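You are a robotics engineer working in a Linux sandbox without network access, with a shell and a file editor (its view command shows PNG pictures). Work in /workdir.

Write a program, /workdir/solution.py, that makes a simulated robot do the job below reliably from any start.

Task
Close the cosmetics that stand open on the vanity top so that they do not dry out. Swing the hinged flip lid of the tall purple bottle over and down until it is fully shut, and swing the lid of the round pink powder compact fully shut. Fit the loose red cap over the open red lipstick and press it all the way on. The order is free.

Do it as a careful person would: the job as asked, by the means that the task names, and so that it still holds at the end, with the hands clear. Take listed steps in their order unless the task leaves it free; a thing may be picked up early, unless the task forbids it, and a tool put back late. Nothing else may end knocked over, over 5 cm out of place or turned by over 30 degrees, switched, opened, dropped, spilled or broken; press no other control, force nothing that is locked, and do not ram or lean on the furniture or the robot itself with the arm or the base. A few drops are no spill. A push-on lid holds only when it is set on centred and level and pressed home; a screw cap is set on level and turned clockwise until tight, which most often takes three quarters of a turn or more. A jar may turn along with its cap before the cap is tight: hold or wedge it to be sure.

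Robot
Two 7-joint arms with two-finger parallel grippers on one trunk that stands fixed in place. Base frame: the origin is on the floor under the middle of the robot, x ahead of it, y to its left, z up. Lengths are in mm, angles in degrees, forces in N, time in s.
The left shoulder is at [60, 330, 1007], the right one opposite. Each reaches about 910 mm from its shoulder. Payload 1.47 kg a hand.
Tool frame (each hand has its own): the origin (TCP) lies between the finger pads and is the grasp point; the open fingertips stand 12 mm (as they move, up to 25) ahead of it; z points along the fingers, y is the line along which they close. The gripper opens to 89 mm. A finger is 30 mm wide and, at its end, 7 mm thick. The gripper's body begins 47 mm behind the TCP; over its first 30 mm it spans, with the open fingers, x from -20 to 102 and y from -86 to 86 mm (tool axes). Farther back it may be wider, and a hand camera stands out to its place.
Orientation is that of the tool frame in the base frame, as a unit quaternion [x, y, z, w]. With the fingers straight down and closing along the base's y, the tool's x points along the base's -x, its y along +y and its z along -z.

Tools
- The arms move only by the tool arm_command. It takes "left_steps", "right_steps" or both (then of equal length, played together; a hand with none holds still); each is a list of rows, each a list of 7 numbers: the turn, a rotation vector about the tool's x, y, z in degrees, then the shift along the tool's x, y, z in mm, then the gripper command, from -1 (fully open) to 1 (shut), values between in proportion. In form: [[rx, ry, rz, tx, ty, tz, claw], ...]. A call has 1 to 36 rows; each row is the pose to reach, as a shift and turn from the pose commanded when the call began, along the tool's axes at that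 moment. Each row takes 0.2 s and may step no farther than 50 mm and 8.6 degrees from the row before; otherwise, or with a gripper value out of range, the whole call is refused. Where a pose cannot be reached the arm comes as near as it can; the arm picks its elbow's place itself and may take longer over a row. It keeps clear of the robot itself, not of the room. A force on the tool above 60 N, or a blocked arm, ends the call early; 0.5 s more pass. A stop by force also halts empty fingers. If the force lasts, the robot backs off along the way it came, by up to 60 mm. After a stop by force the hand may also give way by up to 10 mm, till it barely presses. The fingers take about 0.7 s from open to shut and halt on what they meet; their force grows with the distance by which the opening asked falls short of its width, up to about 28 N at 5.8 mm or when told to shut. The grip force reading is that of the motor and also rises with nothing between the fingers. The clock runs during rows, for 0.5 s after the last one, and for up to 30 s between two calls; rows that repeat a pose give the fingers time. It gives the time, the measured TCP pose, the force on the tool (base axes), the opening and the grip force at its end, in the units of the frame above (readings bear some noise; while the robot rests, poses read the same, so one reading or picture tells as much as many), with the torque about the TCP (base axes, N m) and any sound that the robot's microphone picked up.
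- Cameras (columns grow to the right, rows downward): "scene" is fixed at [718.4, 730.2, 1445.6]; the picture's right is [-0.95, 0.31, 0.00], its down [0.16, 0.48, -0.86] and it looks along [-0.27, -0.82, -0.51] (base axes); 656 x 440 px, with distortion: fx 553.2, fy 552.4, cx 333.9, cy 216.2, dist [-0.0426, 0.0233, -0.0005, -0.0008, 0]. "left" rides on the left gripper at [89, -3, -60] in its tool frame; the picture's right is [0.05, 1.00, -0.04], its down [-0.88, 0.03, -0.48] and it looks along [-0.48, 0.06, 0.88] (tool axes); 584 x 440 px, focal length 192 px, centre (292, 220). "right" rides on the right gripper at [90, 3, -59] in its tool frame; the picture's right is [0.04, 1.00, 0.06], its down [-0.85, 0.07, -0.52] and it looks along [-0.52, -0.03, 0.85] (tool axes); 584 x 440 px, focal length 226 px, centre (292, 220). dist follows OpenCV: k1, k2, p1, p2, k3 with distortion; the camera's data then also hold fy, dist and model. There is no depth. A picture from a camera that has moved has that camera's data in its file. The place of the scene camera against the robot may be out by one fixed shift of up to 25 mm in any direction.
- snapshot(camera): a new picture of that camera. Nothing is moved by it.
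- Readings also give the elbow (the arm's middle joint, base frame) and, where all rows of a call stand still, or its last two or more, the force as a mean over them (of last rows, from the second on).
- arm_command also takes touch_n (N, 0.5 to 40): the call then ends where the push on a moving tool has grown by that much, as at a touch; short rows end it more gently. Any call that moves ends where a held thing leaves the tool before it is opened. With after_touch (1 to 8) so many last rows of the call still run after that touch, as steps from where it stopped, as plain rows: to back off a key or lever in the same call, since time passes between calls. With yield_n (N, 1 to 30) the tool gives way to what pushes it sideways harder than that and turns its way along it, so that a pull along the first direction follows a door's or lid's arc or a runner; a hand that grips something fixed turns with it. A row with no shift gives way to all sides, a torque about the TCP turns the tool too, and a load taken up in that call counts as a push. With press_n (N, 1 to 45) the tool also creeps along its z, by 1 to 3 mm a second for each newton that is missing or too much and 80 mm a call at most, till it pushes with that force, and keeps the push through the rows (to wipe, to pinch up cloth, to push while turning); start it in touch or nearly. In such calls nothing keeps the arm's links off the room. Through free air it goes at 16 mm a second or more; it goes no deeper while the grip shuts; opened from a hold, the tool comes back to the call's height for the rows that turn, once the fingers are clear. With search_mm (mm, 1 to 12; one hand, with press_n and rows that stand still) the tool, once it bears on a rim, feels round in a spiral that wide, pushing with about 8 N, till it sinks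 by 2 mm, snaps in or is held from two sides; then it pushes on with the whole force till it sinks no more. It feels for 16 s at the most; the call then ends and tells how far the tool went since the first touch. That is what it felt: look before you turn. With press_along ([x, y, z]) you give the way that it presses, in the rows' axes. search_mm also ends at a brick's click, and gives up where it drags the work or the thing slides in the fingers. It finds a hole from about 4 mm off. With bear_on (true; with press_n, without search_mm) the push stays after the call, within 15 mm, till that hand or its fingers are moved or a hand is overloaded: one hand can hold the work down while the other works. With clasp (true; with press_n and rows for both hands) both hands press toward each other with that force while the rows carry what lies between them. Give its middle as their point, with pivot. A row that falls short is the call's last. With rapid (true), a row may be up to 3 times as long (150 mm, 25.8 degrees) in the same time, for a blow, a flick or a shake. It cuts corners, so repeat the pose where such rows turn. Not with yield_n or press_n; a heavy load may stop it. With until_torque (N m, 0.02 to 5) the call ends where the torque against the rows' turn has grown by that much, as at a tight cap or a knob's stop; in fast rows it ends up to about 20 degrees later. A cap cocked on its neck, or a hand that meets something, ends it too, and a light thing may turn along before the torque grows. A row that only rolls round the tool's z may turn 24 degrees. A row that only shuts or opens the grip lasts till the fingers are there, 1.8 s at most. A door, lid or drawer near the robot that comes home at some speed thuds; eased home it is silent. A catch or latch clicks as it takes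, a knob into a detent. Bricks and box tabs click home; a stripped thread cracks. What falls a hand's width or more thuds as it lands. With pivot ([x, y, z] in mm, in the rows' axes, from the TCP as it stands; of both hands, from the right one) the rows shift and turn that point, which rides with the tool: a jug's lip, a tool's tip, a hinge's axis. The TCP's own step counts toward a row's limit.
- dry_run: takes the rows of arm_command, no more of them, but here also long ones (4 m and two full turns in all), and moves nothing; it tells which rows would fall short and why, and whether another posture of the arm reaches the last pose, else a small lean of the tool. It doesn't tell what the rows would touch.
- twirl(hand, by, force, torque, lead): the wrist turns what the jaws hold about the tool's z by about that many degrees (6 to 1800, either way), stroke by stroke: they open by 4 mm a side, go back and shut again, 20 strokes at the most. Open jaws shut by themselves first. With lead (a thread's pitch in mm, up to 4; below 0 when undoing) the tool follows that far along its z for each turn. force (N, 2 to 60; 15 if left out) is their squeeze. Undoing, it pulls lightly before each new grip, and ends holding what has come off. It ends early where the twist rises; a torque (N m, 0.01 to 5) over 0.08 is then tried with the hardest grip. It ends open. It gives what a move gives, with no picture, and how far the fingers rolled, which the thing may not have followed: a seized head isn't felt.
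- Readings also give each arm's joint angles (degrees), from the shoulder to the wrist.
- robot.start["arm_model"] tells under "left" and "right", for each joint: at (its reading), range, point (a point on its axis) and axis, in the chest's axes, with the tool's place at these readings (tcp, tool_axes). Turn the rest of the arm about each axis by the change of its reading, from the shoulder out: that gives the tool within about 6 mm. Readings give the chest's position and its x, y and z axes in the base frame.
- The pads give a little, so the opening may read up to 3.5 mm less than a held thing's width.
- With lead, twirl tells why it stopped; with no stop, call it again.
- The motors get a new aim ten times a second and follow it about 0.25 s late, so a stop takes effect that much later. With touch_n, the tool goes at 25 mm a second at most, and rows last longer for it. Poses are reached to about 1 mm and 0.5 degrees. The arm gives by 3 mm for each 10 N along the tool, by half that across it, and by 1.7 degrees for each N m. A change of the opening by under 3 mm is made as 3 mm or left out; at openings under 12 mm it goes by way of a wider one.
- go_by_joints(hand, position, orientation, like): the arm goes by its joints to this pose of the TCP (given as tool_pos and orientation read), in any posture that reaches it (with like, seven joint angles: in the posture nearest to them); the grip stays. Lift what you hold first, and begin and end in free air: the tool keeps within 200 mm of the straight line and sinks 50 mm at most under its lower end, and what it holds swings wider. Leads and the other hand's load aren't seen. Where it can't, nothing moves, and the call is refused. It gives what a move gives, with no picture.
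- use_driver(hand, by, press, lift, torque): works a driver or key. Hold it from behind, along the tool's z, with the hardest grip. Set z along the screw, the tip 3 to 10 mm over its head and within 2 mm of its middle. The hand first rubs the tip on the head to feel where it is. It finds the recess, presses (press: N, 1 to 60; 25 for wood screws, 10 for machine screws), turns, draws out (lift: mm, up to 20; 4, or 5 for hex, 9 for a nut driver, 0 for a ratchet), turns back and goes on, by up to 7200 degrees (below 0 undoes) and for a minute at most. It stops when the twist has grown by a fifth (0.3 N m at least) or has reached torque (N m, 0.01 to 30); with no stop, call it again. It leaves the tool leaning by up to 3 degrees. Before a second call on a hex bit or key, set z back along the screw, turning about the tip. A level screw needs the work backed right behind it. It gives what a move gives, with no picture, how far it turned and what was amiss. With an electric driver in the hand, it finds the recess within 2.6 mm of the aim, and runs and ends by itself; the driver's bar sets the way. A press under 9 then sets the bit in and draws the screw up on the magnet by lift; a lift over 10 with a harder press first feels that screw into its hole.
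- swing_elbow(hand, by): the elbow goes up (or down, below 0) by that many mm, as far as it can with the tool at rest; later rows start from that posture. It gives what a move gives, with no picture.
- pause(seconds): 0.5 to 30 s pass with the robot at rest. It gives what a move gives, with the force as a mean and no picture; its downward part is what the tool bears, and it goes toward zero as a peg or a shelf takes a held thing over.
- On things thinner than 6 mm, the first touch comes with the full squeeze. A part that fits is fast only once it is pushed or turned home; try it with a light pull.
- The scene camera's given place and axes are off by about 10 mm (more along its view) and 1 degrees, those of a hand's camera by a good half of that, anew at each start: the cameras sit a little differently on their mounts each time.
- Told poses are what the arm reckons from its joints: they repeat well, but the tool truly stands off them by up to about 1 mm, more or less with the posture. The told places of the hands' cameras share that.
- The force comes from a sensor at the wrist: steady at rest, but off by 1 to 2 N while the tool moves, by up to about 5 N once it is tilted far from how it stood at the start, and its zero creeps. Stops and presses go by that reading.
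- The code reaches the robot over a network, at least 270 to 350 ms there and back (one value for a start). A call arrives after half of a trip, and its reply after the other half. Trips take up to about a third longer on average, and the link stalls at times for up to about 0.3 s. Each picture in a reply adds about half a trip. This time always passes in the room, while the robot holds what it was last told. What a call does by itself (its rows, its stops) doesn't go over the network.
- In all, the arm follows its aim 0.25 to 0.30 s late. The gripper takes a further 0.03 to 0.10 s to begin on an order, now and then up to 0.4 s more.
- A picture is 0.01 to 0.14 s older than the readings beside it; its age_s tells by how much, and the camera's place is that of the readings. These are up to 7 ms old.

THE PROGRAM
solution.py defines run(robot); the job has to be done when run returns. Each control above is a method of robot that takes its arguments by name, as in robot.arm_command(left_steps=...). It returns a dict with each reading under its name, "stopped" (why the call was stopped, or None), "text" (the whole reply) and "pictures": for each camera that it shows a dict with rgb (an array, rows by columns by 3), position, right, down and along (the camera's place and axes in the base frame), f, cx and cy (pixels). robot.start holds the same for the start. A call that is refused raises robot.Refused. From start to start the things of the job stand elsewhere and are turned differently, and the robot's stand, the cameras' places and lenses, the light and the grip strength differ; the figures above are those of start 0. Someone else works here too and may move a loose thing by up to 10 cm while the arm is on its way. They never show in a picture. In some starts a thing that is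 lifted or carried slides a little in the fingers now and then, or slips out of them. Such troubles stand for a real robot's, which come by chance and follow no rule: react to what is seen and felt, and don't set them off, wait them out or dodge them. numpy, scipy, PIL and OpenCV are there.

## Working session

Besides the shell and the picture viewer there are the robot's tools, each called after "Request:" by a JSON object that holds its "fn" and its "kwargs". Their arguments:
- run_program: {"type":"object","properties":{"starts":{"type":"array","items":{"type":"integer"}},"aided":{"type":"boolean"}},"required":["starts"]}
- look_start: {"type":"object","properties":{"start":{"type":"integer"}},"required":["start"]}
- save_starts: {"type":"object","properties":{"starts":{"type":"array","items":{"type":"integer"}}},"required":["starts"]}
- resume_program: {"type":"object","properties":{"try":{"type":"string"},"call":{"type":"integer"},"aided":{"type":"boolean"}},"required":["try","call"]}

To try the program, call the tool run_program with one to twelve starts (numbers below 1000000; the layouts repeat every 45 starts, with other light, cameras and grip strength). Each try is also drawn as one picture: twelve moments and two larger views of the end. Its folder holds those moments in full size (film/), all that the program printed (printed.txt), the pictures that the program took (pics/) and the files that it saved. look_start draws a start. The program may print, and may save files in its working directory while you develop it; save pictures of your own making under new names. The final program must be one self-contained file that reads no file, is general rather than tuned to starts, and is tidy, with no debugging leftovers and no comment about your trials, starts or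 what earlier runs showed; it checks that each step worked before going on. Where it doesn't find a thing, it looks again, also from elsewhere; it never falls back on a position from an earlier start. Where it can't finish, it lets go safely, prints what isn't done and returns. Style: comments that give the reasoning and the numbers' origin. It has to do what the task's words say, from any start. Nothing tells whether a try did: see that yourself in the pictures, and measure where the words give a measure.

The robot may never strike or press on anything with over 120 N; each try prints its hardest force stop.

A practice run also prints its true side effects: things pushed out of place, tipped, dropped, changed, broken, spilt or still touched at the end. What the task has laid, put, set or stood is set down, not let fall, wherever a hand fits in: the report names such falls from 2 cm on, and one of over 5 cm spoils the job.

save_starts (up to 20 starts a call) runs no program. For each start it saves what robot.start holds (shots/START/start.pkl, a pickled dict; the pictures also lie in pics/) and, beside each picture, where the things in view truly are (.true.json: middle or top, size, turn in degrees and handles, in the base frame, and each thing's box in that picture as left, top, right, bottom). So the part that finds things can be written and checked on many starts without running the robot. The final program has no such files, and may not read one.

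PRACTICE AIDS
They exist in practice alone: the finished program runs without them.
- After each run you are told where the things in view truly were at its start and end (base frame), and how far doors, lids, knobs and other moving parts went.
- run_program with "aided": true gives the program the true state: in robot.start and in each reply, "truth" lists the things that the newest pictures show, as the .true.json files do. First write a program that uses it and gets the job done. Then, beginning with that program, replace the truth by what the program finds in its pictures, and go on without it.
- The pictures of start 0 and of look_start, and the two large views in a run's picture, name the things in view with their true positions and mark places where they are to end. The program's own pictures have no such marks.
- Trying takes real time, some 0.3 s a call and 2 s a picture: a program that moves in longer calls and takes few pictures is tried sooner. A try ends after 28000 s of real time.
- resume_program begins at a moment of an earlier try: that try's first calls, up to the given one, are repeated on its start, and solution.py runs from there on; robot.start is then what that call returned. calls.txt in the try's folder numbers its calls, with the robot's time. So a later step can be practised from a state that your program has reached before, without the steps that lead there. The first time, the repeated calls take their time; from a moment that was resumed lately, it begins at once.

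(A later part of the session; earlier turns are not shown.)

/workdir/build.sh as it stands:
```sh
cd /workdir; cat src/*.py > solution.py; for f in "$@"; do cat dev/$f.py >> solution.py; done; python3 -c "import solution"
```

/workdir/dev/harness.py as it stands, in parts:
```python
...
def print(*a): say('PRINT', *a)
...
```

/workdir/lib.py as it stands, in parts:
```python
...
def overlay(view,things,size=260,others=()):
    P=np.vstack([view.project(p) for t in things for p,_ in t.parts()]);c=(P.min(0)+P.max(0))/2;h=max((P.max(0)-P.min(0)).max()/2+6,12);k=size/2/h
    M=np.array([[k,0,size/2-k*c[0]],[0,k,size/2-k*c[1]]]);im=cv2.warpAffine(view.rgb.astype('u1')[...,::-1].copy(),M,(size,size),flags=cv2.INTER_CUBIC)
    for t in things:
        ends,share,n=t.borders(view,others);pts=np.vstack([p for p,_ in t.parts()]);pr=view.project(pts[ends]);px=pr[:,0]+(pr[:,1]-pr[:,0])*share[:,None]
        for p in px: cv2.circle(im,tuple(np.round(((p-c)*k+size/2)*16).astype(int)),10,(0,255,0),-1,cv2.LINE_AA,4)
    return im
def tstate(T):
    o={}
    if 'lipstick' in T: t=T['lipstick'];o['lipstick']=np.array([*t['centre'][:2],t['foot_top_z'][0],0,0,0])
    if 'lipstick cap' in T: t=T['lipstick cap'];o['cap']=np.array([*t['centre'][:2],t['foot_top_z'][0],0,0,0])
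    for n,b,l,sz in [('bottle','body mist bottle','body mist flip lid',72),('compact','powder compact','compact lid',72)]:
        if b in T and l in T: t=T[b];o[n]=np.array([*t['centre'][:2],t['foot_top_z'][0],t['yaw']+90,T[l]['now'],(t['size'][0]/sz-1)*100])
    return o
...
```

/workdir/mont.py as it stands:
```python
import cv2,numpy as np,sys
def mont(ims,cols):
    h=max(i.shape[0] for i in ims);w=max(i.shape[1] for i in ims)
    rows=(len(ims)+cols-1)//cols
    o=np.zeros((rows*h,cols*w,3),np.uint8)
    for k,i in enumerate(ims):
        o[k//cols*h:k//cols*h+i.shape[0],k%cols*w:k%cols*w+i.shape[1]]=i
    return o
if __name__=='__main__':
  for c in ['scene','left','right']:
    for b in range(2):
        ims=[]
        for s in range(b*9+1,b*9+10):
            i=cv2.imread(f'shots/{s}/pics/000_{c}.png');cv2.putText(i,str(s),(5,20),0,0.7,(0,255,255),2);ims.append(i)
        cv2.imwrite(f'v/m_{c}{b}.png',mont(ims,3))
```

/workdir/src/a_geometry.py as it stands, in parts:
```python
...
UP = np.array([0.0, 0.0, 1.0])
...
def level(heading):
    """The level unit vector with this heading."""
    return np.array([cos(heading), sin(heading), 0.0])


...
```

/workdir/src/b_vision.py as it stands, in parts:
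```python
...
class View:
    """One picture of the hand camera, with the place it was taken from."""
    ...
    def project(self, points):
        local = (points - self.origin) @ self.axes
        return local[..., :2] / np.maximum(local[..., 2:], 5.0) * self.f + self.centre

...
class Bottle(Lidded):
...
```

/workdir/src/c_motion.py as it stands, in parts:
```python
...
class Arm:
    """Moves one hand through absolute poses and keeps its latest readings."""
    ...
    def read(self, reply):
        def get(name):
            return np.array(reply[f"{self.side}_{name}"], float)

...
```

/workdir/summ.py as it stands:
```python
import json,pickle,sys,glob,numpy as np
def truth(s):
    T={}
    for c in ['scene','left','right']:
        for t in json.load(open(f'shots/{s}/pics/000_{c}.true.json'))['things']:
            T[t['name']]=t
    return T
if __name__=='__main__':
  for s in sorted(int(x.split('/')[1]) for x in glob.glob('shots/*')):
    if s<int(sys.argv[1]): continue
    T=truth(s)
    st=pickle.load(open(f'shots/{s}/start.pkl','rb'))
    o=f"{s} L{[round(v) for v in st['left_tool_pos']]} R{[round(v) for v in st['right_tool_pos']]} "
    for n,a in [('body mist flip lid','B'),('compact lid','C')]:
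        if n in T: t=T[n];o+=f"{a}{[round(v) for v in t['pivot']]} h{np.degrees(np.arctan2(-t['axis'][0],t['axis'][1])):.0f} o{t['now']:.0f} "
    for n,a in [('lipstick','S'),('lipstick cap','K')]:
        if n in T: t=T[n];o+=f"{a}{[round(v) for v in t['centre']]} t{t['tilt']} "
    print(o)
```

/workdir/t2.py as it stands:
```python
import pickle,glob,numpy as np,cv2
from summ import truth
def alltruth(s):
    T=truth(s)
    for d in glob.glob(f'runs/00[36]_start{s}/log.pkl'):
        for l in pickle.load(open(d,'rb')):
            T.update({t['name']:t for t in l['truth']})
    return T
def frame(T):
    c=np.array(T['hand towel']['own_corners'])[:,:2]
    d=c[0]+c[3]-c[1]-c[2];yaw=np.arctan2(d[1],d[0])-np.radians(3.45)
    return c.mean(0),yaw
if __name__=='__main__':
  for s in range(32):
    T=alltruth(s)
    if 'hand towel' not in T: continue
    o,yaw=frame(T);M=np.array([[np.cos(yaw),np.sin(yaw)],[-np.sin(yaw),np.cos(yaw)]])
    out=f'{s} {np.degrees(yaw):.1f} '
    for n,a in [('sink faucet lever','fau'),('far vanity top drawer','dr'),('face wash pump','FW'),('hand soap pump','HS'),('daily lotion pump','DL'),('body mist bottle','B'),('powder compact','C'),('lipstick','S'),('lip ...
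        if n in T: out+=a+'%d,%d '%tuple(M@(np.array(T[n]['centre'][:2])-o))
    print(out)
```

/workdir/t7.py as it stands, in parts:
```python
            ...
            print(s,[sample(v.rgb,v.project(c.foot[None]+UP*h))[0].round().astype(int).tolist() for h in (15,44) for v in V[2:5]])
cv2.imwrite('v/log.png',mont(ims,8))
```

```bash
cd /workdir && cat > tr.sh <<'E'
#!/bin/sh
# brief trace: drop plain moves unless they carry remarks
grep -v -E "^[0-9]+ mv .*\] +$" runs/$1/trace.txt | grep -v -E "^[0-9]+ dry" | sed -E 's/ q \[[^]]*\]//; s/  +/ /g' | cut -c1-${2:-230}
E
chmod +x tr.sh; ./tr.sh 008_start26 | tail -n +8 | grep -v recognise
```

```text
 plans swing_by_pinch [2.1 2.3 2.4] 36 mount [-0.1 -0.2 -0. 1. -2.5 5.3]
 chose 2.1 [50]
 fit confirm compact [9] q0.82 [632.7 18.5 826. 35.1 105.2 -4. ] d [ 1.8 0.2 -0. ] err [ 0.7 2.5 0. 0.1 0.4 -4. ]
49 mv 70.3 [614.7, 30.9, 893.2] h-6 t48 F [-0.2, 0.1, 1.9] w 6.8 |compact lid 50 |der compact [633, 18, 831, 1, -54.0]
50 mv 71.6 [614.7, 30.9, 893.2] h-6 t48 F [-0.5, 0.1, 2.3] w 19.9 |der compact [632, 17, 831, 0, -54.0]
 plans push_shut [1. 1. 1.] 51 mount [-0.1 -0.2 -0. 1.2 -4.1 5.3]
 chose 1.0 []
 fit confirm compact [10] q0.95 [633.7 19.1 826. 35.1 50. -4. ] d [1. 0.6 0. ] err [ 1.7 2.1 0. -0.9 -0.3 -4. ]
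57 mv 84.0 [618.0, 9.9, 884.4] h-28 t35 F [0.5, -0.2, 1.8] w 0.0 |compact lid 13
58 mv 86.1 [617.8, 9.1, 874.5] h-28 t35 F [0.1, 0.0, 2.3] w 0.0 {'touch_n': 3} [0.08, 0.12, 0.01] ["stopped in row 6 (left hand): the force on the tool changed by as much as was asked; the commanded pose now lies on the row's line
59 mv 88.6 [618.7, 9.3, 873.4] h-28 t35 F [-1.7, 0.0, 12.3] w 0.0 {'press_n': 12} [0.07, 0.16, 0.01] |der compact [633, 17, 831, 0, -54.0]
60 mv 91.1 [619.7, 8.7, 872.8] h-28 t35 F [-2.3, 0.5, 21.7] w 0.0 {'press_n': 22} [0.07, 0.2, 0.0] |der compact [634, 17, 830, 0, -54.0]
61 mv 93.6 [621.6, 8.4, 872.7] h-28 t36 F [-5.4, 0.7, 33.8] w 0.0 {'press_n': 33} [0.05, 0.24, 0.0] |compact lid 2 |der compact [637, 16, 830, 0, -54.0]
62 mv 96.0 [623.0, 8.2, 872.1] h-28 t37 F [-6.5, 0.9, 46.3] w 0.0 {'press_n': 45} [0.07, 0.25, 0.02] |der compact [638, 16, 830, 0, -54.0]
63 mv 99.7 [618.3, 8.9, 877.6] h-28 t34 F [-0.3, -0.1, 1.9] w 0.0 {'press_n': 1} [0.09, 0.1, 0.02] |compact lid 3 |der compact [632, 17, 831, 0, -54.0]
 fit inspect compact [11, 12] q0.96 [632.2 18.4 823.7 41.7 4. -2.2] d [-1.5 -0.7 -2.3] err [ 0.2 1.4 -2.3 5.7 0.8 -2.2]
PRINT setback: the compact's lid did not catch
 fit inspect compact [16, 17, 18] q0.97 [632.2 17.8 824.4 12. 3.7 -8.6] d [-0.6 -0.7 -0.8] err [ 0.2 0.8 -1.6 -24. 0.5 -8.6]
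 plans push_shut [1. 1. 1.1] 54 mount [-0.1 -0.2 -0.1 1. -4.2 5.1]
 chose 1.0 []
 fit confirm compact [19] q0.14 [633.5 19.2 824.4 12. 3.7 -8.6] d [1.3 1.3 0. ] err [ 1.5 2.2 -1.6 -24. 0.5 -8.6]
PRINT setback: the compact has moved
 fit inspect bottle [23, 24, 25] q0.73 [774. -7.6 828. 103.7 131.9 -0.9] d [-0.2 -0.8 2.5] err [-0. 1.4 2. -0.3 1.9 -0.9]
 plans push_shut [1.5 1.6 1.6] 25 mount [-0.1 -0.2 -0.1 0.9 -4.2 4.7]
 chose 1.5 []
 fit confirm bottle [26] q0.80 [774.2 -7.8 828. 103.7 131.9 -0.9] d [ 0.3 -0.2 -0. ] err [ 0.2 1.2 2. -0.3 1.9 -0.9]
129 mv 189.7 [763.5, -14.0, 1042.7] h4 t55 F [-1.1, 0.8, 3.3] w 0.0 |st flip lid 13
130 mv 191.4 [764.2, -14.9, 1038.7] h4 t54 F [-0.8, 0.7, 4.2] w 0.0 {'touch_n': 3} [-0.08, 0.27, -0.07] ["stopped in row 5 (left hand): the force on the tool changed by as much as was asked; the commanded pose now lies on the row'
133 mv 198.9 [764.0, -16.0, 1037.2] h3 t57 F [-4.5, 2.3, 33.0] w 0.0 {'press_n': 33} [-0.06, -0.02, -0.05] |st flip lid 5
134 mv 201.9 [765.2, -16.8, 1037.6] h3 t58 F [-1.8, 1.4, 5.9] w 0.0 {'press_n': 45} [-0.1, 0.28, -0.13] ['stopped in row 8 (left hand): the arm was blocked; the commanded pose is now the measured one'] |st flip lid 6 |mist bottle 
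135 mv 205.6 [765.3, -16.7, 1046.9] h3 t58 F [-1.2, 0.8, 2.9] w 0.0 {'press_n': 1} [-0.1, 0.27, -0.11] |mist bottle [774, -9, 915, 0, 14.0]
 fit inspect bottle [27, 28] q0.87 [774.1 -8.8 834.6 106.5 2.4 -4.8] d [-0.1 -0.9 6.6] err [ 0.1 0.2 8.6 2.5 -4. -4.8]
PRINT setback: the bottle's lid did not catch
 fit inspect bottle [32, 33, 34] q0.77 [773.9 -8.1 833.3 105.5 -0.9 -3.1] d [-0.6 -0.5 2.1] err [-0.1 0.9 7.3 1.5 -7.3 -3.1]
 plans push_shut [1.2 1.2 1.3] 22 mount [-0.1 -0.2 -0.1 0.9 -4.2 4.7]
 chose 1.2 []
 fit confirm bottle [35] q1.00 [774.4 -8.3 833.3 105.5 -0.9 -3.1] d [ 0.5 -0.2 -0. ] err [ 0.4 0.7 7.3 1.5 -7.3 -3.1]
176 mv 264.1 [769.7, -12.7, 1039.7] h-25 t46 F [-1.1, 2.0, 22.2] w 0.0 {'press_n': 22} [0.02, 0.17, -0.03] |mist bottle [774, -9, 915, 1, 14.0]
177 mv 266.6 [769.3, -13.0, 1039.3] h-25 t47 F [-1.8, 2.2, 32.6] w 0.0 {'press_n': 33} [0.04, 0.07, 0.02] |st flip lid 5 |mist bottle [774, -10, 915, 1, 14.0]
178 mv 269.5 [769.6, -14.7, 1040.0] h-25 t49 F [-0.9, 0.9, 5.4] w 0.0 {'press_n': 45} [0.07, 0.28, -0.06] ['stopped in row 8 (left hand): the arm was blocked; the commanded pose is now the measured one'] |st flip lid 6 |mist bottl
179 mv 273.2 [770.2, -13.7, 1047.5] h-25 t49 F [-0.4, 0.2, 2.7] w 0.0 {'press_n': 1} [0.12, 0.23, 0.0] |mist bottle [774, -9, 915, 0, 14.0]
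 fit inspect bottle [36, 37] q0.84 [774.5 -9. 834.9 106.5 6.3 -6.1] d [ 0.1 -0.7 1.6] err [ 0.5 -0. 8.9 2.5 -0.1 -6.1]
PRINT setback: the bottle's lid did not catch
 fit inspect lipstick [41, 42] q0.89 [ 740.5 -168.2 822.6 91.3 -0. 0.1] d [ 0.6 -0.4 -0.1] err [ 0.5 0.8 -3.4 91.3 -0. 0.1]
 fit inspect cap [43, 44] q1.00 [581.9 -55.5 822.6 2.3 0.1 0.3] d [-0.1 -0.8 -0.9] err [-0.1 0.5 -3.4 2.3 0.1 0.3]
 plans pick_cap [7.2 7.2 7.2] 68 mount [-0.1 -0.2 -0.1 0.9 -4.2 4.7]
 chose 7.2 [65]
 fit confirm cap [45] q0.82 [582.8 -55.7 822.6 2.3 0.1 0.3] d [ 0.9 -0.1 0. ] err [ 0.8 0.3 -3.4 2.3 0.1 0.3]
 fit confirm cap [46] q0.72 [582.7 -55.7 822.6 2.3 0.1 0.3] d [-0.1 -0. -0. ] err [ 0.7 0.3 -3.4 2.3 0.1 0.3]
 fit pick_cap cap [47] q0.63 [583.9 -56.6 822.6 2.3 0.1 0.3] d [ 1.2 -0.8 -0. ] err [ 1.9 -0.6 -3.4 2.3 0.1 0.3]
228 mv 332.5 [573.3, -49.1, 902.6] h-36 t64 F [0.4, 0.6, 3.3] w 20.8 |ipstick cap [581, -56, 892, 0, -179.0]
 plans fit_cap [3.9 4.3 5.3] 3 mount [-0.1 -0.2 -0.1 0.9 -4.2 4.7]
230 mv 335.8 [735.6, -159.5, 937.4] h-56 t64 F [1.1, -0.2, 2.8] w 20.8 |ipstick cap [740, -169, 927, 0, 161.0]
 chose 3.9 []
231 mv 337.4 [696.5, -147.9, 937.6] h-56 t64 F [1.0, -0.3, 2.9] w 20.8 |ipstick cap [701, -157, 927, 0, 161.0]
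232 mv 338.7 [696.7, -148.0, 937.6] h-56 t64 F [0.9, -0.1, 3.0] w 20.8 |ipstick cap [702, -157, 927, 0, 161.0]
234 mv 340.5 [715.1, -130.8, 937.7] h-56 t65 F [1.4, -0.1, 3.0] w 20.8 |ipstick cap [720, -140, 927, 1, 161.0]
 fit fit_cap lipstick [48, 49] q0.12 [ 740.4 -167.6 822.6 91.3 -0. 0.2] d [-0. 0.6 0. ] err [ 0.4 1.4 -3.4 91.3 -0. 0.2]
 fit fit_cap cap [49] q0.86 [ 721.8 -141.3 901.9 -56.2 0.1 0.3] d [ 0. -0.1 -0. ] err [ 1.8 -1.3 -3.1 -56.2 -0.9 0.3]
237 mv 343.9 [734.0, -156.7, 934.3] h-56 t64 F [1.7, 0.5, 2.9] w 20.8 |ipstick cap [739, -166, 924, 0, 161.0]
238 mv 345.2 [733.8, -156.7, 933.9] h-56 t64 F [1.5, 0.3, 2.6] w 20.8 |ipstick cap [739, -166, 923, 0, 161.0]
239 mv 347.1 [733.4, -157.1, 908.3] h-56 t64 F [1.0, 0.1, 3.3] w 20.8 |lipstick [739, -168, 859, 1, 67.0] |ipstick cap [738, -167, 898, 0, 161.0]
241 mv 350.8 [734.3, -157.5, 904.2] h-56 t65 F [1.3, 0.0, 3.7] w 20.8 {'touch_n': 3} [0.3, 0.28, -0.15] ["stopped in row 8 (left hand): the force on the tool changed by as much as was asked; the commanded pose now lies on the row'
242 mv 353.2 [734.6, -157.6, 904.0] h-56 t65 F [0.6, 0.0, 11.7] w 20.8 {'press_n': 12} [0.27, 0.29, -0.11] |ipstick cap [739, -167, 894, 1, 161.0]
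243 mv 355.8 [734.6, -156.8, 886.1] h-55 t65 F [-0.5, 2.4, 13.1] w 20.8 {'press_n': 22} [0.38, 0.46, -0.22] ['heard: snap'] |lipstick [740, -166, 859, 0, 68.0] |ipstick cap [740, -166, 876, 0, 161.0]
244 mv 359.4 [734.3, -157.2, 893.7] h-55 t65 F [1.3, -0.3, 2.7] w 20.8 {'press_n': 1} [0.35, 0.29, -0.13] |lipstick [739, -167, 866, 0, 68.0] |ipstick cap [739, -167, 883, 0, 161.0]
245 mv 360.7 [734.3, -157.2, 893.7] h-55 t65 F [1.5, -0.1, 2.8] w 34.4 |lipstick [739, -166, 859, 0, 71.0] |ipstick cap [739, -166, 876, 0, 165.0]
cpu 15.785990033000001
```

```bash
cd /workdir && python3 -c "
from t2 import alltruth
T=alltruth(26)
for n in ['body mist flip lid','body mist bottle','compact lid','powder compact','lipstick','lipstick cap']: print(T[n])
"; grep -E "^(5[7-9]|6[0-3]|13[0-5]|17[4-9]) mv" runs/008_start26/trace.txt | cut -c1-190; ./tr.sh 008_start8 200 | tail -n +10 | grep -v recognise
```

```text
{'name': 'body mist flip lid', 'centre': [767.0, 21.0, 1014.0], 'handles': [[763.0, 33.0, 1028.0]], 'moves': 'turns', 'axis': [-0.97, -0.24, 0.0], 'pivot': [770.0, 7.0, 1004.0], 'now': 130.0, 'shut_open': [0.0, 150.0]}
{'name': 'body mist bottle', 'centre': [774.0, -9.0, 915.0], 'size': [72.0, 45.0, 178.0], 'yaw': 14.0, 'tilt': 0, 'foot_top_z': [826.0, 1004.0]}
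{'name': 'compact lid', 'centre': [672.0, 45.0, 870.0], 'handles': [[679.0, 49.0, 903.0]], 'moves': 'turns', 'axis': [-0.58, 0.82, 0.0], 'pivot': [661.0, 37.0, 836.0], 'now': 104.8, 'shut_open': [0.0, 120.0]}
{'name': 'powder compact', 'centre': [632.0, 16.0, 831.0], 'size': [72.0, 72.0, 10.0], 'yaw': -55.0, 'tilt': 0, 'foot_top_z': [826.0, 836.0]}
{'name': 'lipstick', 'centre': [740.0, -169.0, 859.0], 'size': [21.0, 21.0, 66.0], 'yaw': 67.0, 'tilt': 0, 'foot_top_z': [826.0, 892.0]}
{'name': 'lipstick cap', 'centre': [582.0, -56.0, 848.0], 'size': [21.0, 20.0, 44.0], 'yaw': -179.0, 'tilt': 0, 'foot_top_z': [826.0, 870.0]}
57 mv 84.0 [618.0, 9.9, 884.4] h-28 t35 F [0.5, -0.2, 1.8] w 0.0 q [83, 39, -57, 110, 74, 24, -49]     |compact lid 13
58 mv 86.1 [617.8, 9.1, 874.5] h-28 t35 F [0.1, 0.0, 2.3] w 0.0 q [82, 40, -55, 110, 76, 23, -50] {'touch_n': 3} [0.08, 0.12, 0.01] ["stopped in row 6 (left hand): the force on the tool chan
59 mv 88.6 [618.7, 9.3, 873.4] h-28 t35 F [-1.7, 0.0, 12.3] w 0.0 q [81, 39, -54, 110, 76, 22, -52] {'press_n': 12} [0.07, 0.16, 0.01]   |der compact [633, 17, 831, 0, -54.0]
60 mv 91.1 [619.7, 8.7, 872.8] h-28 t35 F [-2.3, 0.5, 21.7] w 0.0 q [81, 39, -54, 110, 77, 22, -53] {'press_n': 22} [0.07, 0.2, 0.0]   |der compact [634, 17, 830, 0, -54.0]
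61 mv 93.6 [621.6, 8.4, 872.7] h-28 t36 F [-5.4, 0.7, 33.8] w 0.0 q [80, 39, -53, 109, 79, 21, -54] {'press_n': 33} [0.05, 0.24, 0.0]   |compact lid 2 |der compact [637, 16, 830, 0, -54.0]
62 mv 96.0 [623.0, 8.2, 872.1] h-28 t37 F [-6.5, 0.9, 46.3] w 0.0 q [80, 39, -52, 109, 80, 20, -55] {'press_n': 45} [0.07, 0.25, 0.02]   |der compact [638, 16, 830, 0, -54.0]
63 mv 99.7 [618.3, 8.9, 877.6] h-28 t34 F [-0.3, -0.1, 1.9] w 0.0 q [81, 39, -54, 110, 74, 22, -50] {'press_n': 1} [0.09, 0.1, 0.02]   |compact lid 3 |der compact [632, 17, 831, 0, -54.0]
130 mv 191.4 [764.2, -14.9, 1038.7] h4 t54 F [-0.8, 0.7, 4.2] w 0.0 q [31, 36, 0, 73, -56, 34, 74] {'touch_n': 3} [-0.08, 0.27, -0.07] ["stopped in row 5 (left hand): the force on the tool c
131 mv 193.9 [763.9, -15.1, 1038.1] h4 t55 F [-2.5, 1.8, 12.1] w 0.0 q [31, 36, -1, 74, -57, 33, 75] {'press_n': 12} [-0.12, 0.19, -0.13]  
132 mv 196.4 [763.8, -15.6, 1037.6] h4 t56 F [-3.7, 1.9, 21.3] w 0.0 q [32, 36, -2, 75, -59, 32, 77] {'press_n': 22} [-0.09, 0.11, -0.1]  
133 mv 198.9 [764.0, -16.0, 1037.2] h3 t57 F [-4.5, 2.3, 33.0] w 0.0 q [32, 36, -3, 75, -60, 30, 80] {'press_n': 33} [-0.06, -0.02, -0.05]   |st flip lid 5
134 mv 201.9 [765.2, -16.8, 1037.6] h3 t58 F [-1.8, 1.4, 5.9] w 0.0 q [33, 36, -5, 76, -62, 29, 82] {'press_n': 45} [-0.1, 0.28, -0.13] ['stopped in row 8 (left hand): the arm was blocked; t
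135 mv 205.6 [765.3, -16.7, 1046.9] h3 t58 F [-1.2, 0.8, 2.9] w 0.0 q [33, 35, -4, 75, -61, 30, 81] {'press_n': 1} [-0.1, 0.27, -0.11]   |mist bottle [774, -9, 915, 0, 14.0]
174 mv 259.1 [770.1, -11.4, 1040.5] h-25 t45 F [-0.3, 0.6, 3.2] w 0.0 q [-7, 46, 51, 72, -57, 35, 30] {'touch_n': 3} [0.08, 0.2, 0.0] ["stopped in row 5 (left hand): the force on the tool ch
175 mv 261.6 [769.8, -12.0, 1040.1] h-25 t46 F [-0.5, 1.5, 11.6] w 0.0 q [-7, 46, 50, 73, -57, 33, 31] {'press_n': 12} [0.06, 0.17, -0.01]  
176 mv 264.1 [769.7, -12.7, 1039.7] h-25 t46 F [-1.1, 2.0, 22.2] w 0.0 q [-7, 46, 50, 73, -58, 32, 32] {'press_n': 22} [0.02, 0.17, -0.03]   |mist bottle [774, -9, 915, 1, 14.0]
177 mv 266.6 [769.3, -13.0, 1039.3] h-25 t47 F [-1.8, 2.2, 32.6] w 0.0 q [-7, 45, 49, 74, -59, 30, 33] {'press_n': 33} [0.04, 0.07, 0.02]   |st flip lid 5 |mist bottle [774, -10, 915, 1, 14.
178 mv 269.5 [769.6, -14.7, 1040.0] h-25 t49 F [-0.9, 0.9, 5.4] w 0.0 q [-7, 44, 47, 75, -59, 27, 34] {'press_n': 45} [0.07, 0.28, -0.06] ['stopped in row 8 (left hand): the arm was blocked;
179 mv 273.2 [770.2, -13.7, 1047.5] h-25 t49 F [-0.4, 0.2, 2.7] w 0.0 q [-7, 44, 48, 75, -58, 28, 33] {'press_n': 1} [0.12, 0.23, 0.0]   |mist bottle [774, -9, 915, 0, 14.0]
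 fit inspect compact [6, 7, 8] q0.78 [325.7 494. 821.5 94.9 95.5 0.9] d [-0.2 -0. -0.1] err [ 0.7 -0. -0.5 -0.1 1.3 -3.2]
 plans swing_by_pinch [1.9 2.1 2.7] 18 mount [ 0.2 -0.5 0.1 0.7 -2.4 2.7]
 chose 1.9 [42]
 fit confirm compact [9] q0.75 [325.3 493.6 821.5 94.9 95.5 0.9] d [-0.4 -0.3 -0. ] err [ 0.3 -0.4 -0.5 -0.1 1.3 -3.2]
51 mv 70.6 [328.5, 541.9, 910.9] h-144 t11 F [-0.3, 0.1, 0.4] w 7.1 |compact lid 95 |der compact [325, 493, 827, 0, 5.0]
52 mv 74.1 [334.0, 475.4, 887.9] h108 t49 F [-0.5, 1.4, 1.6] w 7.1 |compact lid 41 |der compact [325, 494, 827, 0, 5.0]
 plans push_shut [2.2 2.3 inf] 2 mount [ 0.2 -0.5 0.1 0.6 -2.4 2.8]
 chose 2.2 []
 fit confirm compact [10] q0.91 [325.2 494.3 821.5 94.9 42. 0.9] d [-0.1 0.6 0. ] err [ 0.2 0.3 -0.5 -0.1 0.8 -3.2]
60 mv 89.2 [326.4, 482.5, 878.9] h92 t14 F [-0.5, 0.4, 0.2] w 0.0 |compact lid 11
61 mv 91.1 [327.1, 482.6, 871.0] h91 t14 F [0.0, 0.6, 1.3] w 0.0 {'touch_n': 3} [-0.12, 0.03, 0.0] ["stopped in row 5 (left hand): the force on the tool changed by as much as was asked; the commanded 
62 mv 93.5 [328.9, 482.7, 870.1] h89 t14 F [-1.3, -0.6, 12.0] w 0.0 {'press_n': 12} [-0.19, 0.07, 0.0] |der compact [327, 494, 827, 0, 5.0]
63 mv 96.0 [330.8, 483.2, 869.3] h89 t15 F [-4.4, -0.1, 22.4] w 0.0 {'press_n': 22} [-0.27, 0.1, -0.02] |compact lid 2 |der compact [329, 495, 827, 0, 6.0]
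64 mv 98.6 [332.3, 483.1, 867.1] h87 t15 F [-6.1, -0.8, 32.7] w 0.0 {'press_n': 33} [-0.4, 0.15, -0.04] ['heard: click'] |compact lid 0 |der compact [330, 495, 827, 0, 6.0]
65 mv 102.3 [327.4, 482.5, 868.1] h91 t14 F [-0.1, 0.5, 1.0] w 0.0 {'press_n': 1} [-0.11, 0.04, 0.0] |der compact [325, 494, 827, 0, 6.0]
PRINT setback: the compact is not where it was
 fit inspect compact [18, 19, 20] q0.93 [325.5 494.3 822.6 0.2 -2. 1.8] d [-0.6 0. -0.5] err [ 0.5 0.3 0.6 -95.8 -2. -2.3]
 plans push_shut [2.3 2.4] 2 mount [ 0.2 -0.5 0.1 0.7 -2.1 2.2]
 chose 2.3 []
 fit confirm compact [21] q0.95 [325.8 494.3 822.6 0.2 -2. 1.8] d [ 0.3 -0. 0. ] err [ 0.8 0.3 0.6 -95.8 -2. -2.3]
131 mv 177.7 [314.0, 492.3, 867.5] h-27 t15 F [-1.9, -1.1, 11.7] w 0.0 {'press_n': 12} [0.0, 0.09, 0.01] |der compact [326, 495, 827, 0, 6.0]
132 mv 180.2 [314.8, 492.8, 867.2] h-25 t15 F [-1.9, -2.6, 20.2] w 0.0 {'press_n': 22} [-0.01, 0.18, 0.03] |der compact [327, 496, 827, 0, 6.0]
133 mv 182.7 [315.8, 494.6, 867.1] h-24 t15 F [-3.4, -3.4, 31.8] w 0.0 {'press_n': 33} [-0.01, 0.29, 0.02] |der compact [328, 498, 827, 0, 6.0]
134 mv 185.1 [316.8, 495.8, 867.0] h-23 t14 F [-5.7, -6.6, 44.2] w 0.0 {'press_n': 45} [-0.07, 0.43, 0.04] |der compact [329, 499, 827, 0, 6.0]
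135 mv 188.8 [312.6, 491.8, 867.9] h-27 t15 F [0.7, 0.1, 2.5] w 0.0 {'press_n': 1} [-0.02, 0.07, -0.02] |der compact [325, 494, 827, 0, 6.0]
PRINT setback: the compact is not where it was
 fit inspect bottle [29, 30, 31] q0.74 [509.9 639.5 820.6 142.9 120.4 1.1] d [ 0.4 -0.1 -5.8] err [ 0.9 -0.5 -1.4 -0.1 1.2 1.1]
 plans push_shut [1.8 1.8 1.8] 51 mount [ 0.2 -0.5 0.1 0.7 -2.1 2.2]
 chose 1.8 []
 fit confirm bottle [32] q0.81 [510. 640. 820.6 142.9 120.4 1.1] d [0.1 0.5 0. ] err [ 1. -0. -1.4 -0.1 1.2 1.1]
196 mv 261.0 [516.5, 639.1, 1041.5] h49 t25 F [0.2, 0.4, 0.0] w 0.0 |st flip lid 13
197 mv 262.6 [517.0, 639.5, 1038.2] h49 t25 F [-0.2, 0.2, 1.1] w 0.0 {'touch_n': 3} [-0.05, 0.03, 0.0] ["stopped in row 4 (left hand): the force on the tool changed by as much as was asked; the comman
198 mv 265.1 [518.3, 639.3, 1037.4] h49 t25 F [-2.0, -0.4, 11.9] w 0.0 {'press_n': 12} [-0.21, 0.08, -0.03] |mist bottle [510, 640, 911, 0, 53.0]
199 mv 267.6 [519.3, 639.4, 1037.3] h49 t25 F [-3.3, -2.0, 22.8] w 0.0 {'press_n': 22} [-0.22, 0.1, -0.03] |st flip lid 5 |mist bottle [511, 640, 911, 1, 53.0]
200 mv 270.1 [520.8, 639.6, 1037.1] h49 t26 F [-4.1, -2.9, 32.1] w 0.0 {'press_n': 33} [-0.29, 0.12, -0.05] |st flip lid 4 |mist bottle [512, 640, 912, 1, 53.0]
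201 mv 272.6 [523.7, 639.1, 1035.6] h49 t27 F [-5.4, -3.8, 45.3] w 0.0 {'press_n': 45} [-0.33, 0.16, -0.07] ['heard: click'] |st flip lid 0 |mist bottle [513, 641, 912, 2, 52.0]
202 mv 276.3 [517.3, 639.7, 1035.4] h49 t24 F [-0.2, 0.4, 0.9] w 0.0 {'press_n': 1} [-0.09, 0.01, -0.02] |mist bottle [510, 641, 911, 0, 52.0]
 fit inspect bottle [33, 34] q0.85 [510.8 640.6 833.8 142.4 -0.9 -6.2] d [ 0.8 0.6 13.2] err [ 0.8 -0.4 11.8 0.4 -0.9 -6.2]
 fit inspect lipstick [35, 36] q0.83 [468.5 477.7 822.4 -22.6 0. -0.2] d [-0.5 0. 0.1] err [ 0.5 -0.3 0.4 -22.6 0. -0.2]
 fit inspect cap [37, 38] q1.00 [447.7 391.2 821.9 -11.1 -0.1 0.6] d [-0.1 -0.1 -0.9] err [ 0.7 0.2 -0.1 -11.1 -0.1 0.6]
 plans pick_cap [3.5 3.7 3.7] 88 mount [ 0.2 -0.5 0.1 0.7 -2.1 2.2]
PRINT setback: stopped in row 9 (left hand): the arm was blocked; the commanded pose is now the measured one
 fit inspect lipstick [42, 43] q0.85 [468.5 477.5 822.6 -23. -0. -0.1] d [-0.2 -0. -0.2] err [ 0.5 -0.5 0.6 -23. -0. -0.1]
 fit inspect cap [44, 45] q0.99 [447.7 391.2 821.7 -0.6 -0.1 0.8] d [-0.1 0.2 -0.5] err [ 0.7 0.2 -0.3 -0.6 -0.1 0.8]
 plans pick_cap [3.5 3.5 3.5] 77 mount [ 0.2 -0.5 0.1 0.7 -2.1 2.2]
 chose 3.5 [15]
 fit confirm cap [46] q1.00 [448. 391.3 821.7 -0.6 -0.1 0.8] d [ 0.3 0.1 -0. ] err [ 1. 0.3 -0.3 -0.6 -0.1 0.8]
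 fit confirm cap [47] q1.00 [448.2 391.5 821.7 -0.6 -0.1 0.8] d [ 0.3 0.3 -0. ] err [ 1.2 0.5 -0.3 -0.6 -0.1 0.8]
 fit pick_cap cap [48] q0.00 [448.2 391.5 821.7 -0.6 -0.1 0.8] d [0. 0. 0.] err [ 1.2 0.5 -0.3 -0.6 -0.1 0.8]
353 mv 410.0 [445.8, 389.6, 908.4] h38 t15 F [-0.2, 0.2, -0.6] w 20.5 |ipstick cap [448, 391, 890, 0, 177.0]
 plans fit_cap [1. 1.1 1.4] 12 mount [ 0.2 -0.5 0.1 0.7 -2.1 2.2]
355 mv 413.0 [466.0, 476.2, 943.9] h19 t14 F [0.0, 0.2, 0.1] w 20.5 |ipstick cap [468, 477, 925, 0, 157.0]
 chose 1.0 []
356 mv 414.5 [445.6, 442.7, 944.5] h20 t14 F [0.1, 0.1, 0.6] w 20.5 |ipstick cap [448, 444, 926, 0, 157.0]
359 mv 418.1 [428.7, 489.9, 944.5] h19 t14 F [0.2, 0.0, 0.2] w 20.5 |ipstick cap [431, 491, 926, 0, 157.0]
362 mv 421.5 [433.4, 464.2, 943.8] h21 t14 F [-0.2, 0.1, 0.2] w 20.5 |ipstick cap [435, 465, 925, 1, 158.0]
363 mv 422.8 [433.1, 464.4, 943.7] h21 t14 F [0.0, 0.1, 0.2] w 20.5 |ipstick cap [435, 466, 925, 1, 158.0]
 fit fit_cap lipstick [49, 50, 51] q0.73 [468. 477.3 822.6 -23. -0. -4.2] d [-0.6 -0.2 0. ] err [ -0. -0.7 0.6 -23. -0. -4.2]
 fit fit_cap cap [51] q1.00 [435.7 466. 902.3 19.8 -0.1 0.8] d [-0.2 0.3 -0. ] err [ 0.7 1. -0.7 19.8 -1.1 0.8]
365 mv 425.0 [465.9, 475.8, 939.2] h19 t15 F [0.0, 0.7, 0.0] w 20.5 |ipstick cap [468, 477, 920, 0, 157.0]
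367 mv 429.0 [464.0, 476.3, 913.3] h20 t14 F [-0.1, 0.4, -0.3] w 20.5 |lipstick [468, 478, 855, 1, 86.0] |ipstick cap [466, 477, 894, 0, 157.0]
368 mv 430.5 [464.4, 476.2, 914.0] h20 t14 F [0.0, 0.5, -0.2] w 20.5 |lipstick [468, 478, 855, 0, 86.0] |ipstick cap [466, 477, 895, 0, 157.0]
369 mv 432.7 [465.9, 475.9, 908.6] h20 t14 F [-0.2, 0.4, -0.1] w 20.5 {'touch_n': 3} [-0.07, -0.03, -0.02] ["stopped in row 7 (left hand): the force on the tool changed by as much as was asked; the co
370 mv 435.2 [465.5, 475.8, 891.3] h20 t14 F [-1.5, -0.8, 11.4] w 20.5 {'press_n': 12} [-0.12, -0.02, -0.02] ['heard: snap'] |lipstick [467, 477, 855, 0, 86.0] |ipstick cap [467, 477, 872, 0, 157.0]
371 mv 438.8 [465.2, 475.7, 891.4] h20 t14 F [-0.1, 0.1, 0.6] w 20.5 {'press_n': 1} [-0.05, 0.01, -0.01] |ipstick cap [467, 477, 873, 1, 157.0]
372 mv 440.1 [465.2, 475.7, 891.4] h20 t14 F [-0.1, 0.0, 0.4] w 33.5 |ipstick cap [467, 477, 872, 0, 157.0]
cpu 19.694576286999997
```

```bash
cd /workdir
cat > dev/x.py <<'E'
def _run(robot):
    a=Arm(robot,'left'); a.asked_opening=0
    R=a.pose[1]; d=(-UP@R)
    def step(*mm):
        r=a.read(robot.arm_command(left_steps=[[0,0,0,*(d*m),1] for m in mm])); return r
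    tot=0
    for k in range(14):
        r=step(4); tot+=4
        print(tot,a.pose[0],a.force,r['stopped'],a.clicked)
        if r['stopped']: break
    print(r['text'][:600])
    for rows in ([10,20,28],[20],[0],[15,30,45],[0],[20,40,55,55,55],[0]):
        r=step(*rows); print(rows,a.pose[0],a.force,r['stopped'],a.clicked)
E
sh build.sh harness x; sed -n 128,133p runs/008_start26/calls.txt | cut -c1-150
```

```text
128 183.0 s snapshot
129 189.7 s arm_command
130 191.4 s arm_command
131 193.9 s arm_command
132 196.4 s arm_command
133 198.9 s arm_command
```

Request:
{"fn": "resume_program", "kwargs": {"try": "008_start26", "call": 130, "aided": true}}

```text
start 26: the program ran to its end; ended at 214 s after 17 calls; force stops 0; side effects: body mist lid is still touched; picture: runs/009_start26/film.png
truly, at the start (base frame, mm): body mist flip lid middle [767.0, 21.0, 1014.0], turned to 130.0 degrees (shut 0.0, open 150.0); compact lid middle [672.0, 45.0, 870.0], turned to 104.8 degrees (shut 0.0, open 120.0); lipstick middle [740.0, -169.0, 859.0], turned 67.0 degrees; lipstick cap middle [582.0, -56.0, 848.0], turned -179.0 degrees
truly, at the end (base frame, mm): body mist flip lid middle [804.0, -38.0, 1011.0], turned to 6.3 degrees (shut 0.0, open 150.0); compact lid middle [632.0, 17.0, 842.0], turned to 3.2 degrees (shut 0.0, open 120.0); lipstick middle [740.0, -169.0, 859.0], turned 67.0 degrees; face wash pump middle [846.0, -45.0, 984.0], slid to -0.0 (shut 0.0, open 14.0); body mist bottle middle [789.0, -23.0, 918.0], turned 13.0 degrees; face wash pump bottle middle [850.0, -52.0, 890.0], turned -147.0 degrees; hand soap pump middle [949.0, 40.0, 1041.0], slid to -0.0 (shut 0.0, open 14.0); daily lotion pump middle [973.0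, -108.0, 1028.0], slid to -0.0 (shut 0.0, open 14.0); hand towel middle [771.0, -238.0, 969.0], its own corners [[888.0, -227.0, 812.0], [642.0, -215.0, 836.0], [662.0, -248.0, 816.0], [905.0, -262.0, 848.0]], 11% lying open; hand soap pump bottle middle [956.0, 43.0, 918.0], turned -71.0 degrees; daily lotion pump bottle middle [981.0, -110.0, 912.0], turned -105.0 degrees; powder compact middle [632.0, 17.0, 831.0], turned -54.0 degrees; lipstick cap middle [582.0, -56.0, 848.0], turned -179.0 degrees; far vanity top drawer middle [725.0, -69.0, 694.0], slid to 0.0 (shut 0.0, open 379.0); sink faucet lever middle [916.0, 281.0, 946.0], turned to -0.0 degrees (shut 0.0, open 30.0)
truly, parts that move: body mist flip lid turns from 0 (shut) to 150 (open) degrees: 130 at the start, 5 to 130 on the way, 6.3 at the end; compact lid turns from 0 (shut) to 120 (open) degrees: 104.8 at the start, 2.2 to 104.8 on the way, 3.2 at the end; face wash pump slides from 0 (shut) to 14 (open) mm: -0 at the start, -0 to -0 on the way, -0 at the end; hand soap pump slides from 0 (shut) to 14 (open) mm: -0 at the start, -0 to -0 on the way, -0 at the end; far vanity top drawer slides from 0 (shut) to 379 (open) mm: 0 at the start, 0 to 0 on the way, 0 at the end; sink faucet lever turns from 0 (shut) to 30 (open) degrees: -0 at the start, -0 to -0 on the way, -0 at the end; daily lotion pump slides from 0 (shut) to 14 (open) mm: -0 at the start, -0 to -0 on the way, -0 at the end; sink stopper slides from 0 (shut) to 16 (open) mm: 0 at the start, 0 to 0 on the way, 0 at the end
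4 [ 764.3  -15.  1038.3] [-1.4  1.2  6.7] None False
8 [ 764.2  -15.  1038.3] [-1.9  1.4 10.3] None False
12 [ 764.2  -15.4 1038.2] [-2.7  1.7 13.5] None False
16 [ 764.   -14.9 1037.9] [-3.3  1.5 17.1] None False
20 [ 764.1  -15.8 1037.9] [-3.9  2.1 20.5] None False
24 [ 764.1  -15.5 1037.8] [-4.1  2.1 23.5] None False
28 [ 764.2  -15.6 1037.6] [-4.4  2.1 26.7] None False
32 [ 764.2  -16.2 1037.5] [-4.4  2.2 29.9] None False
36 [ 764.1  -17.4 1037.2] [-4.9  2.4 32.9] None False
40 [ 765.   -18.3 1038. ] [-2.2  0.9  5.8] stopped in row 1 (left hand): the arm was blocked; the commanded pose is now the measured one False
t: 202.8
left_tool_pos: [765.0, -18.3, 1038.0]
left_orientation: [0.874, 0.041, 0.484, -0.007]
left_wrist_force: [-2.2, 0.9, 5.8]
left_torque: [-0.07, 0.24, -0.07]
left_gripper_width: 0.0
left_grip_force: 21.8
left_joint angles: [33.1, 36.4, -3.9, 75.5, -61.0, 30.6, 80.5]
left_elbow: [242.8, 215.1, 1212.2]
right_tool_pos: [330.3, -469.7, 1290.5]
right_orientation: [0.5, 0.866, 0.0, 0.001]
right_wrist_force: [0.2, 0.4, -0.1]
right_torque: [-0.05, 0.0, 0.01]
right_gripper_width: 88.8
right_grip_force: 0.0
right_joint angles: [47.7, -28.7, -40.1, 76.1, -22.1, 124.5, -121.8]
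right_elbow: [14.0, -4
[10, 20, 28] [ 766.7  -21.1 1037.1] [-3.9  1.7 27.3] None False
[20] [ 769.5  -22.4 1037.7] [-2.   1.2  6.5] stopped in row 1 (left hand): the arm was blocked; the commanded pose is now the measured one False
[0] [ 769.7  -22.4 1037.8] [-1.9  1.2  6.2] None False
[15, 30, 45] [ 776.5  -28.9 1037.1] [-2.3  0.7  5.7] stopped in row 3 (left hand): the arm was blocked; the commanded pose is now the measured one False
[0] [ 776.6  -28.9 1037.2] [-2.2  0.8  6. ] None False
[20, 40, 55, 55, 55] [ 788.2  -41.5 1034.9] [-1.   0.6  6.6] stopped in row 5 (left hand): the arm was blocked; the commanded pose is now the measured one False
[0] [ 788.3  -41.6 1035. ] [-0.9  0.6  6.6] None False
```

```bash
cd /workdir
cat > fv.py <<'E'
"""fv.py RUN size cols who:name[:k] ...   overlays of logged fits (raw crops with RAW=1)"""
from lib import *
import pickle,sys,os
from mont import mont
CL=dict(bottle=Bottle,compact=Compact,lipstick=Lipstick,cap=Cap)
def load(run):
    L=pickle.load(open(f'runs/{run}/log.pkl','rb'));F=pickle.load(open(f'runs/{run}/fits.pkl','rb'));return L,F
def view(L,k,mount=None):
    l=L[k];v=View(l['pic'],(l['p'],l['R']),l['w'],L[-1]['mount'] if mount is None else mount);v.index=k;return v
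if __name__=='__main__':
    L,F=load(sys.argv[1]);ims=[]
    for spec in sys.argv[4:]:
        w=spec.split(':');fs=[f for f in F if f[0]==w[0] and f[1]==w[1]]
        for f in ([fs[int(w[2])]] if len(w)>2 else fs):
            t=CL[f[1]]([0,0,0]);t.state=f[4]
            for k in f[2]:
                v=view(L,k,L[f[2][-1]]['mount'])
                if os.environ.get('RAW'): t.borders=lambda *a:(np.zeros((0,2),int),np.zeros(0),None)
                im=overlay(v,[t],int(sys.argv[2]));cv2.putText(im,f"{k} q{f[5]:.2f}",(3,14),0,0.45,(0,255,255),1);ims.append(im)
    cv2.imwrite('v/log.png',mont(ims,int(sys.argv[3])))
E
cat > t8.py <<'E'
from fv import *
ims=[]
for run,ks in (('008_start26',[23,24,25,26,27,28,32,35]),('008_start8',[29,30,33,34])):
    L,F=load(run)
    for k in ks:
        v=view(L,k);t=Bottle([0,0,0]);t.state=tstate(L[k]['truth'])['bottle']
        c=v.project((t.foot+UP*182+level(t.heading)*(10 if t.angle>50 else 0))[None])[0];h=40*v.f/np.linalg.norm(v.origin-t.foot-UP*180);s=280;kk=s/2/h
        M=np.array([[kk,0,s/2-kk*c[0]],[0,kk,s/2-kk*c[1]]]);ims.append(cv2.warpAffine(v.rgb.astype('u1')[...,::-1].copy(),M,(s,s),flags=cv2.INTER_CUBIC))
cv2.imwrite('v/log.png',mont(ims,4))
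E
python3 t8.py
```

```text
(no output)
```

View /workdir/v/log.png

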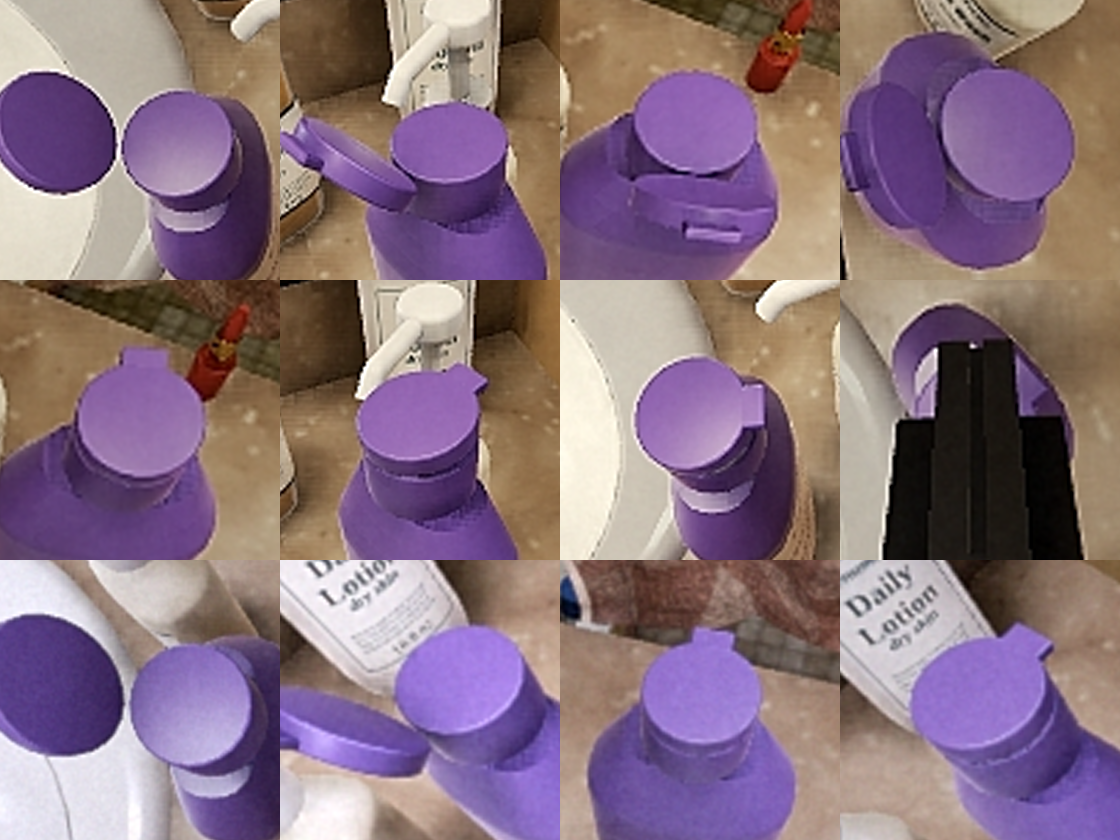

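```bash
cd /workdir && grep -n -B6 -A12 "PRINT setback: stopped" runs/008_start8/trace.txt | cut -c1-220; grep -c dry runs/008_start8/trace.txt; python3 -c "
import pickle
s=pickle.load(open('shots/8/start.pkl','rb'));print(s['arm_model']['left']); print(s['chest position'],s['chest axes'])"
```

```text
191-251 dry  row 2, 3 (row 2: the arm would meet the robot's body; short by 46.0 mm and 29.0 degrees; another posture of the arm reache
192-252 dry  row 1, 2 (row 1: the arm would meet the robot's body; short by 4.0 mm and 1.0 degrees; another posture of the arm reaches 
193-254 mv 327.3 [255.5, 317.3, 1045.5] h48 t45 F [0.1, 0.4, -0.2] w 0.0 q [-88, -100, 19, 150, -136, -87, 159]    
194-  fit inspect cap [37, 38] q1.00 [447.7 391.2 821.9 -11.1  -0.1   0.6] d [-0.1 -0.1 -0.9] err [  0.7   0.2  -0.1 -11.1  -0.1   0.6]
195- plans pick_cap [3.5 3.7 3.7] 88 mount [ 0.2 -0.5  0.1  0.7 -2.1  2.2]
196-258 mv 333.2 [445.5, 391.0, 907.9] h36 t9 F [0.3, 0.7, 0.3] w 0.0 q [-124, -66, 76, 121, -112, -80, 149]   ['the left forearm leant on something, up to 24 N', 'stopped in row 9 (left hand): the arm was blocked; the c
197:PRINT setback: stopped in row 9 (left hand): the arm was blocked; the commanded pose is now the measured one
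198-260 mv 336.1 [300.3, 431.3, 1072.8] h50 t34 F [0.2, 0.5, -0.2] w 0.0 q [-106, -71, 28, 139, -131, -79, 143]   ['the left forearm leant on something, up to 15 N'] 
199-264 mv 341.4 [329.8, 583.4, 1093.5] h70 t15 F [0.4, 0.2, 0.4] w 0.0 q [-150, -47, 61, 102, -134, -87, 161]    
200-268 mv 346.2 [410.8, 502.2, 1101.5] h31 t24 F [-0.1, 0.6, -0.2] w 0.0 q [-126, -42, 56, 107, -128, -78, 136]    
201-  fit recognise bottle [39, 40, 41] q0.70 [510.  640.1 826.5 144.6  -2.4  -1.3] d [-2.7 -3.3  2.4] err [-0.  -0.9  4.5  2.6 -2.4 -1.3]
202-  fit recognise compact [39, 40, 41] q0.99 [325.4 494.  820.5  35.1   3.1  -8.4] d [ 1.2 -0.7 -3.5] err [  0.4  -0.   -1.5 -60.9   3.1 -12.6]
203-  fit recognise compact [39, 40, 41] q0.81 [325.2 494.2 822.1 143.4  -4.5  -0.7] d [-21.9   3.7  -2. ] err [ 0.2  0.2  0.1 47.4 -4.5 -4.9]
204-  fit recognise cap [39, 40, 41] q1.00 [447.7 391.  822.2   2.1  -0.2   0.3] d [ 0.5 -1.4 -1.9] err [ 0.7  0.   0.2  2.1 -0.2  0.3]
205-  fit recognise cap [39, 40, 41] q0.77 [468.6 477.2 821.6  92.7   3.5  -0.1] d [-1.2 -1.7 -2.5] err [21.6 86.2 -0.4 92.7  3.5 -0.1]
206-  fit recognise lipstick [39, 40, 41] q0.48 [447.8 391.1 821.6  69.7   0.   -3.4] d [ 0.5 -1.3 -2.4] err [-20.2 -86.9  -0.4  69.7   0.   -3.4]
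207-  fit recognise lipstick [39, 40, 41] q0.95 [468.8 477.5 822.8   3.2  -0.   -2.4] d [-1.  -1.4 -1.2] err [ 0.8 -0.5  0.8  3.2 -0.  -2.4]
208-271 dry  row 1, 2 (row 1: joint 2, 6, 7 at its end (1 is at the shoulder); short by 41.0 mm and 10.0 degrees; another posture of th
209-272 dry  row 1, 2, 3 (row 1: joint 6, 7 at its end (1 is at the shoulder); short by 25.0 mm and 7.0 degrees; another posture of the
120
{'at': [-74.87, -10.66, 2.79, 92.06, 0.5, 98.59, 107.9], 'range': [[-175.0, 175.0], [-116.0, 118.0], [-175.0, 175.0], [-3.0, 181.0], [-175.0, 175.0], [-95.0, 178.0], [-175.0, 175.0]], 'point': [[60.0, 330.0, 0.0], [60.0, 330.0, 0.0], [45.9, 277.7, 287.9], [61.8, 326.8, 297.6], [163.2, 637.7, 425.4], [163.2, 637.7, 425.4], [186.6, 710.0, 328.4]], 'axis': [[0.0, 0.0, -1.0], [-0.9653, 0.261, 0.0], [0.0483, 0.1786, -0.9827], [-0.9517, 0.3068, 0.009], [-0.3046, -0.9407, -0.1494], [-0.9514, 0.3081, 0.0003], [0.0003, -0.0001, 1.0]], 'slides': [False, False, False, False, False, False, False], 'tcp': [186.5, 710.0, 178.6], 'tool_axes': [[-1.0, 0.0007, 0.0003], [0.0007, 1.0, 0.0001], [-0.0003, 0.0001, -1.0]]}
[0.2, -0.0, 1006.9] [[1.0, 0.0, 0.0], [0.0, 1.0, 0.0], [0.0, 0.0, 1.0]]
```

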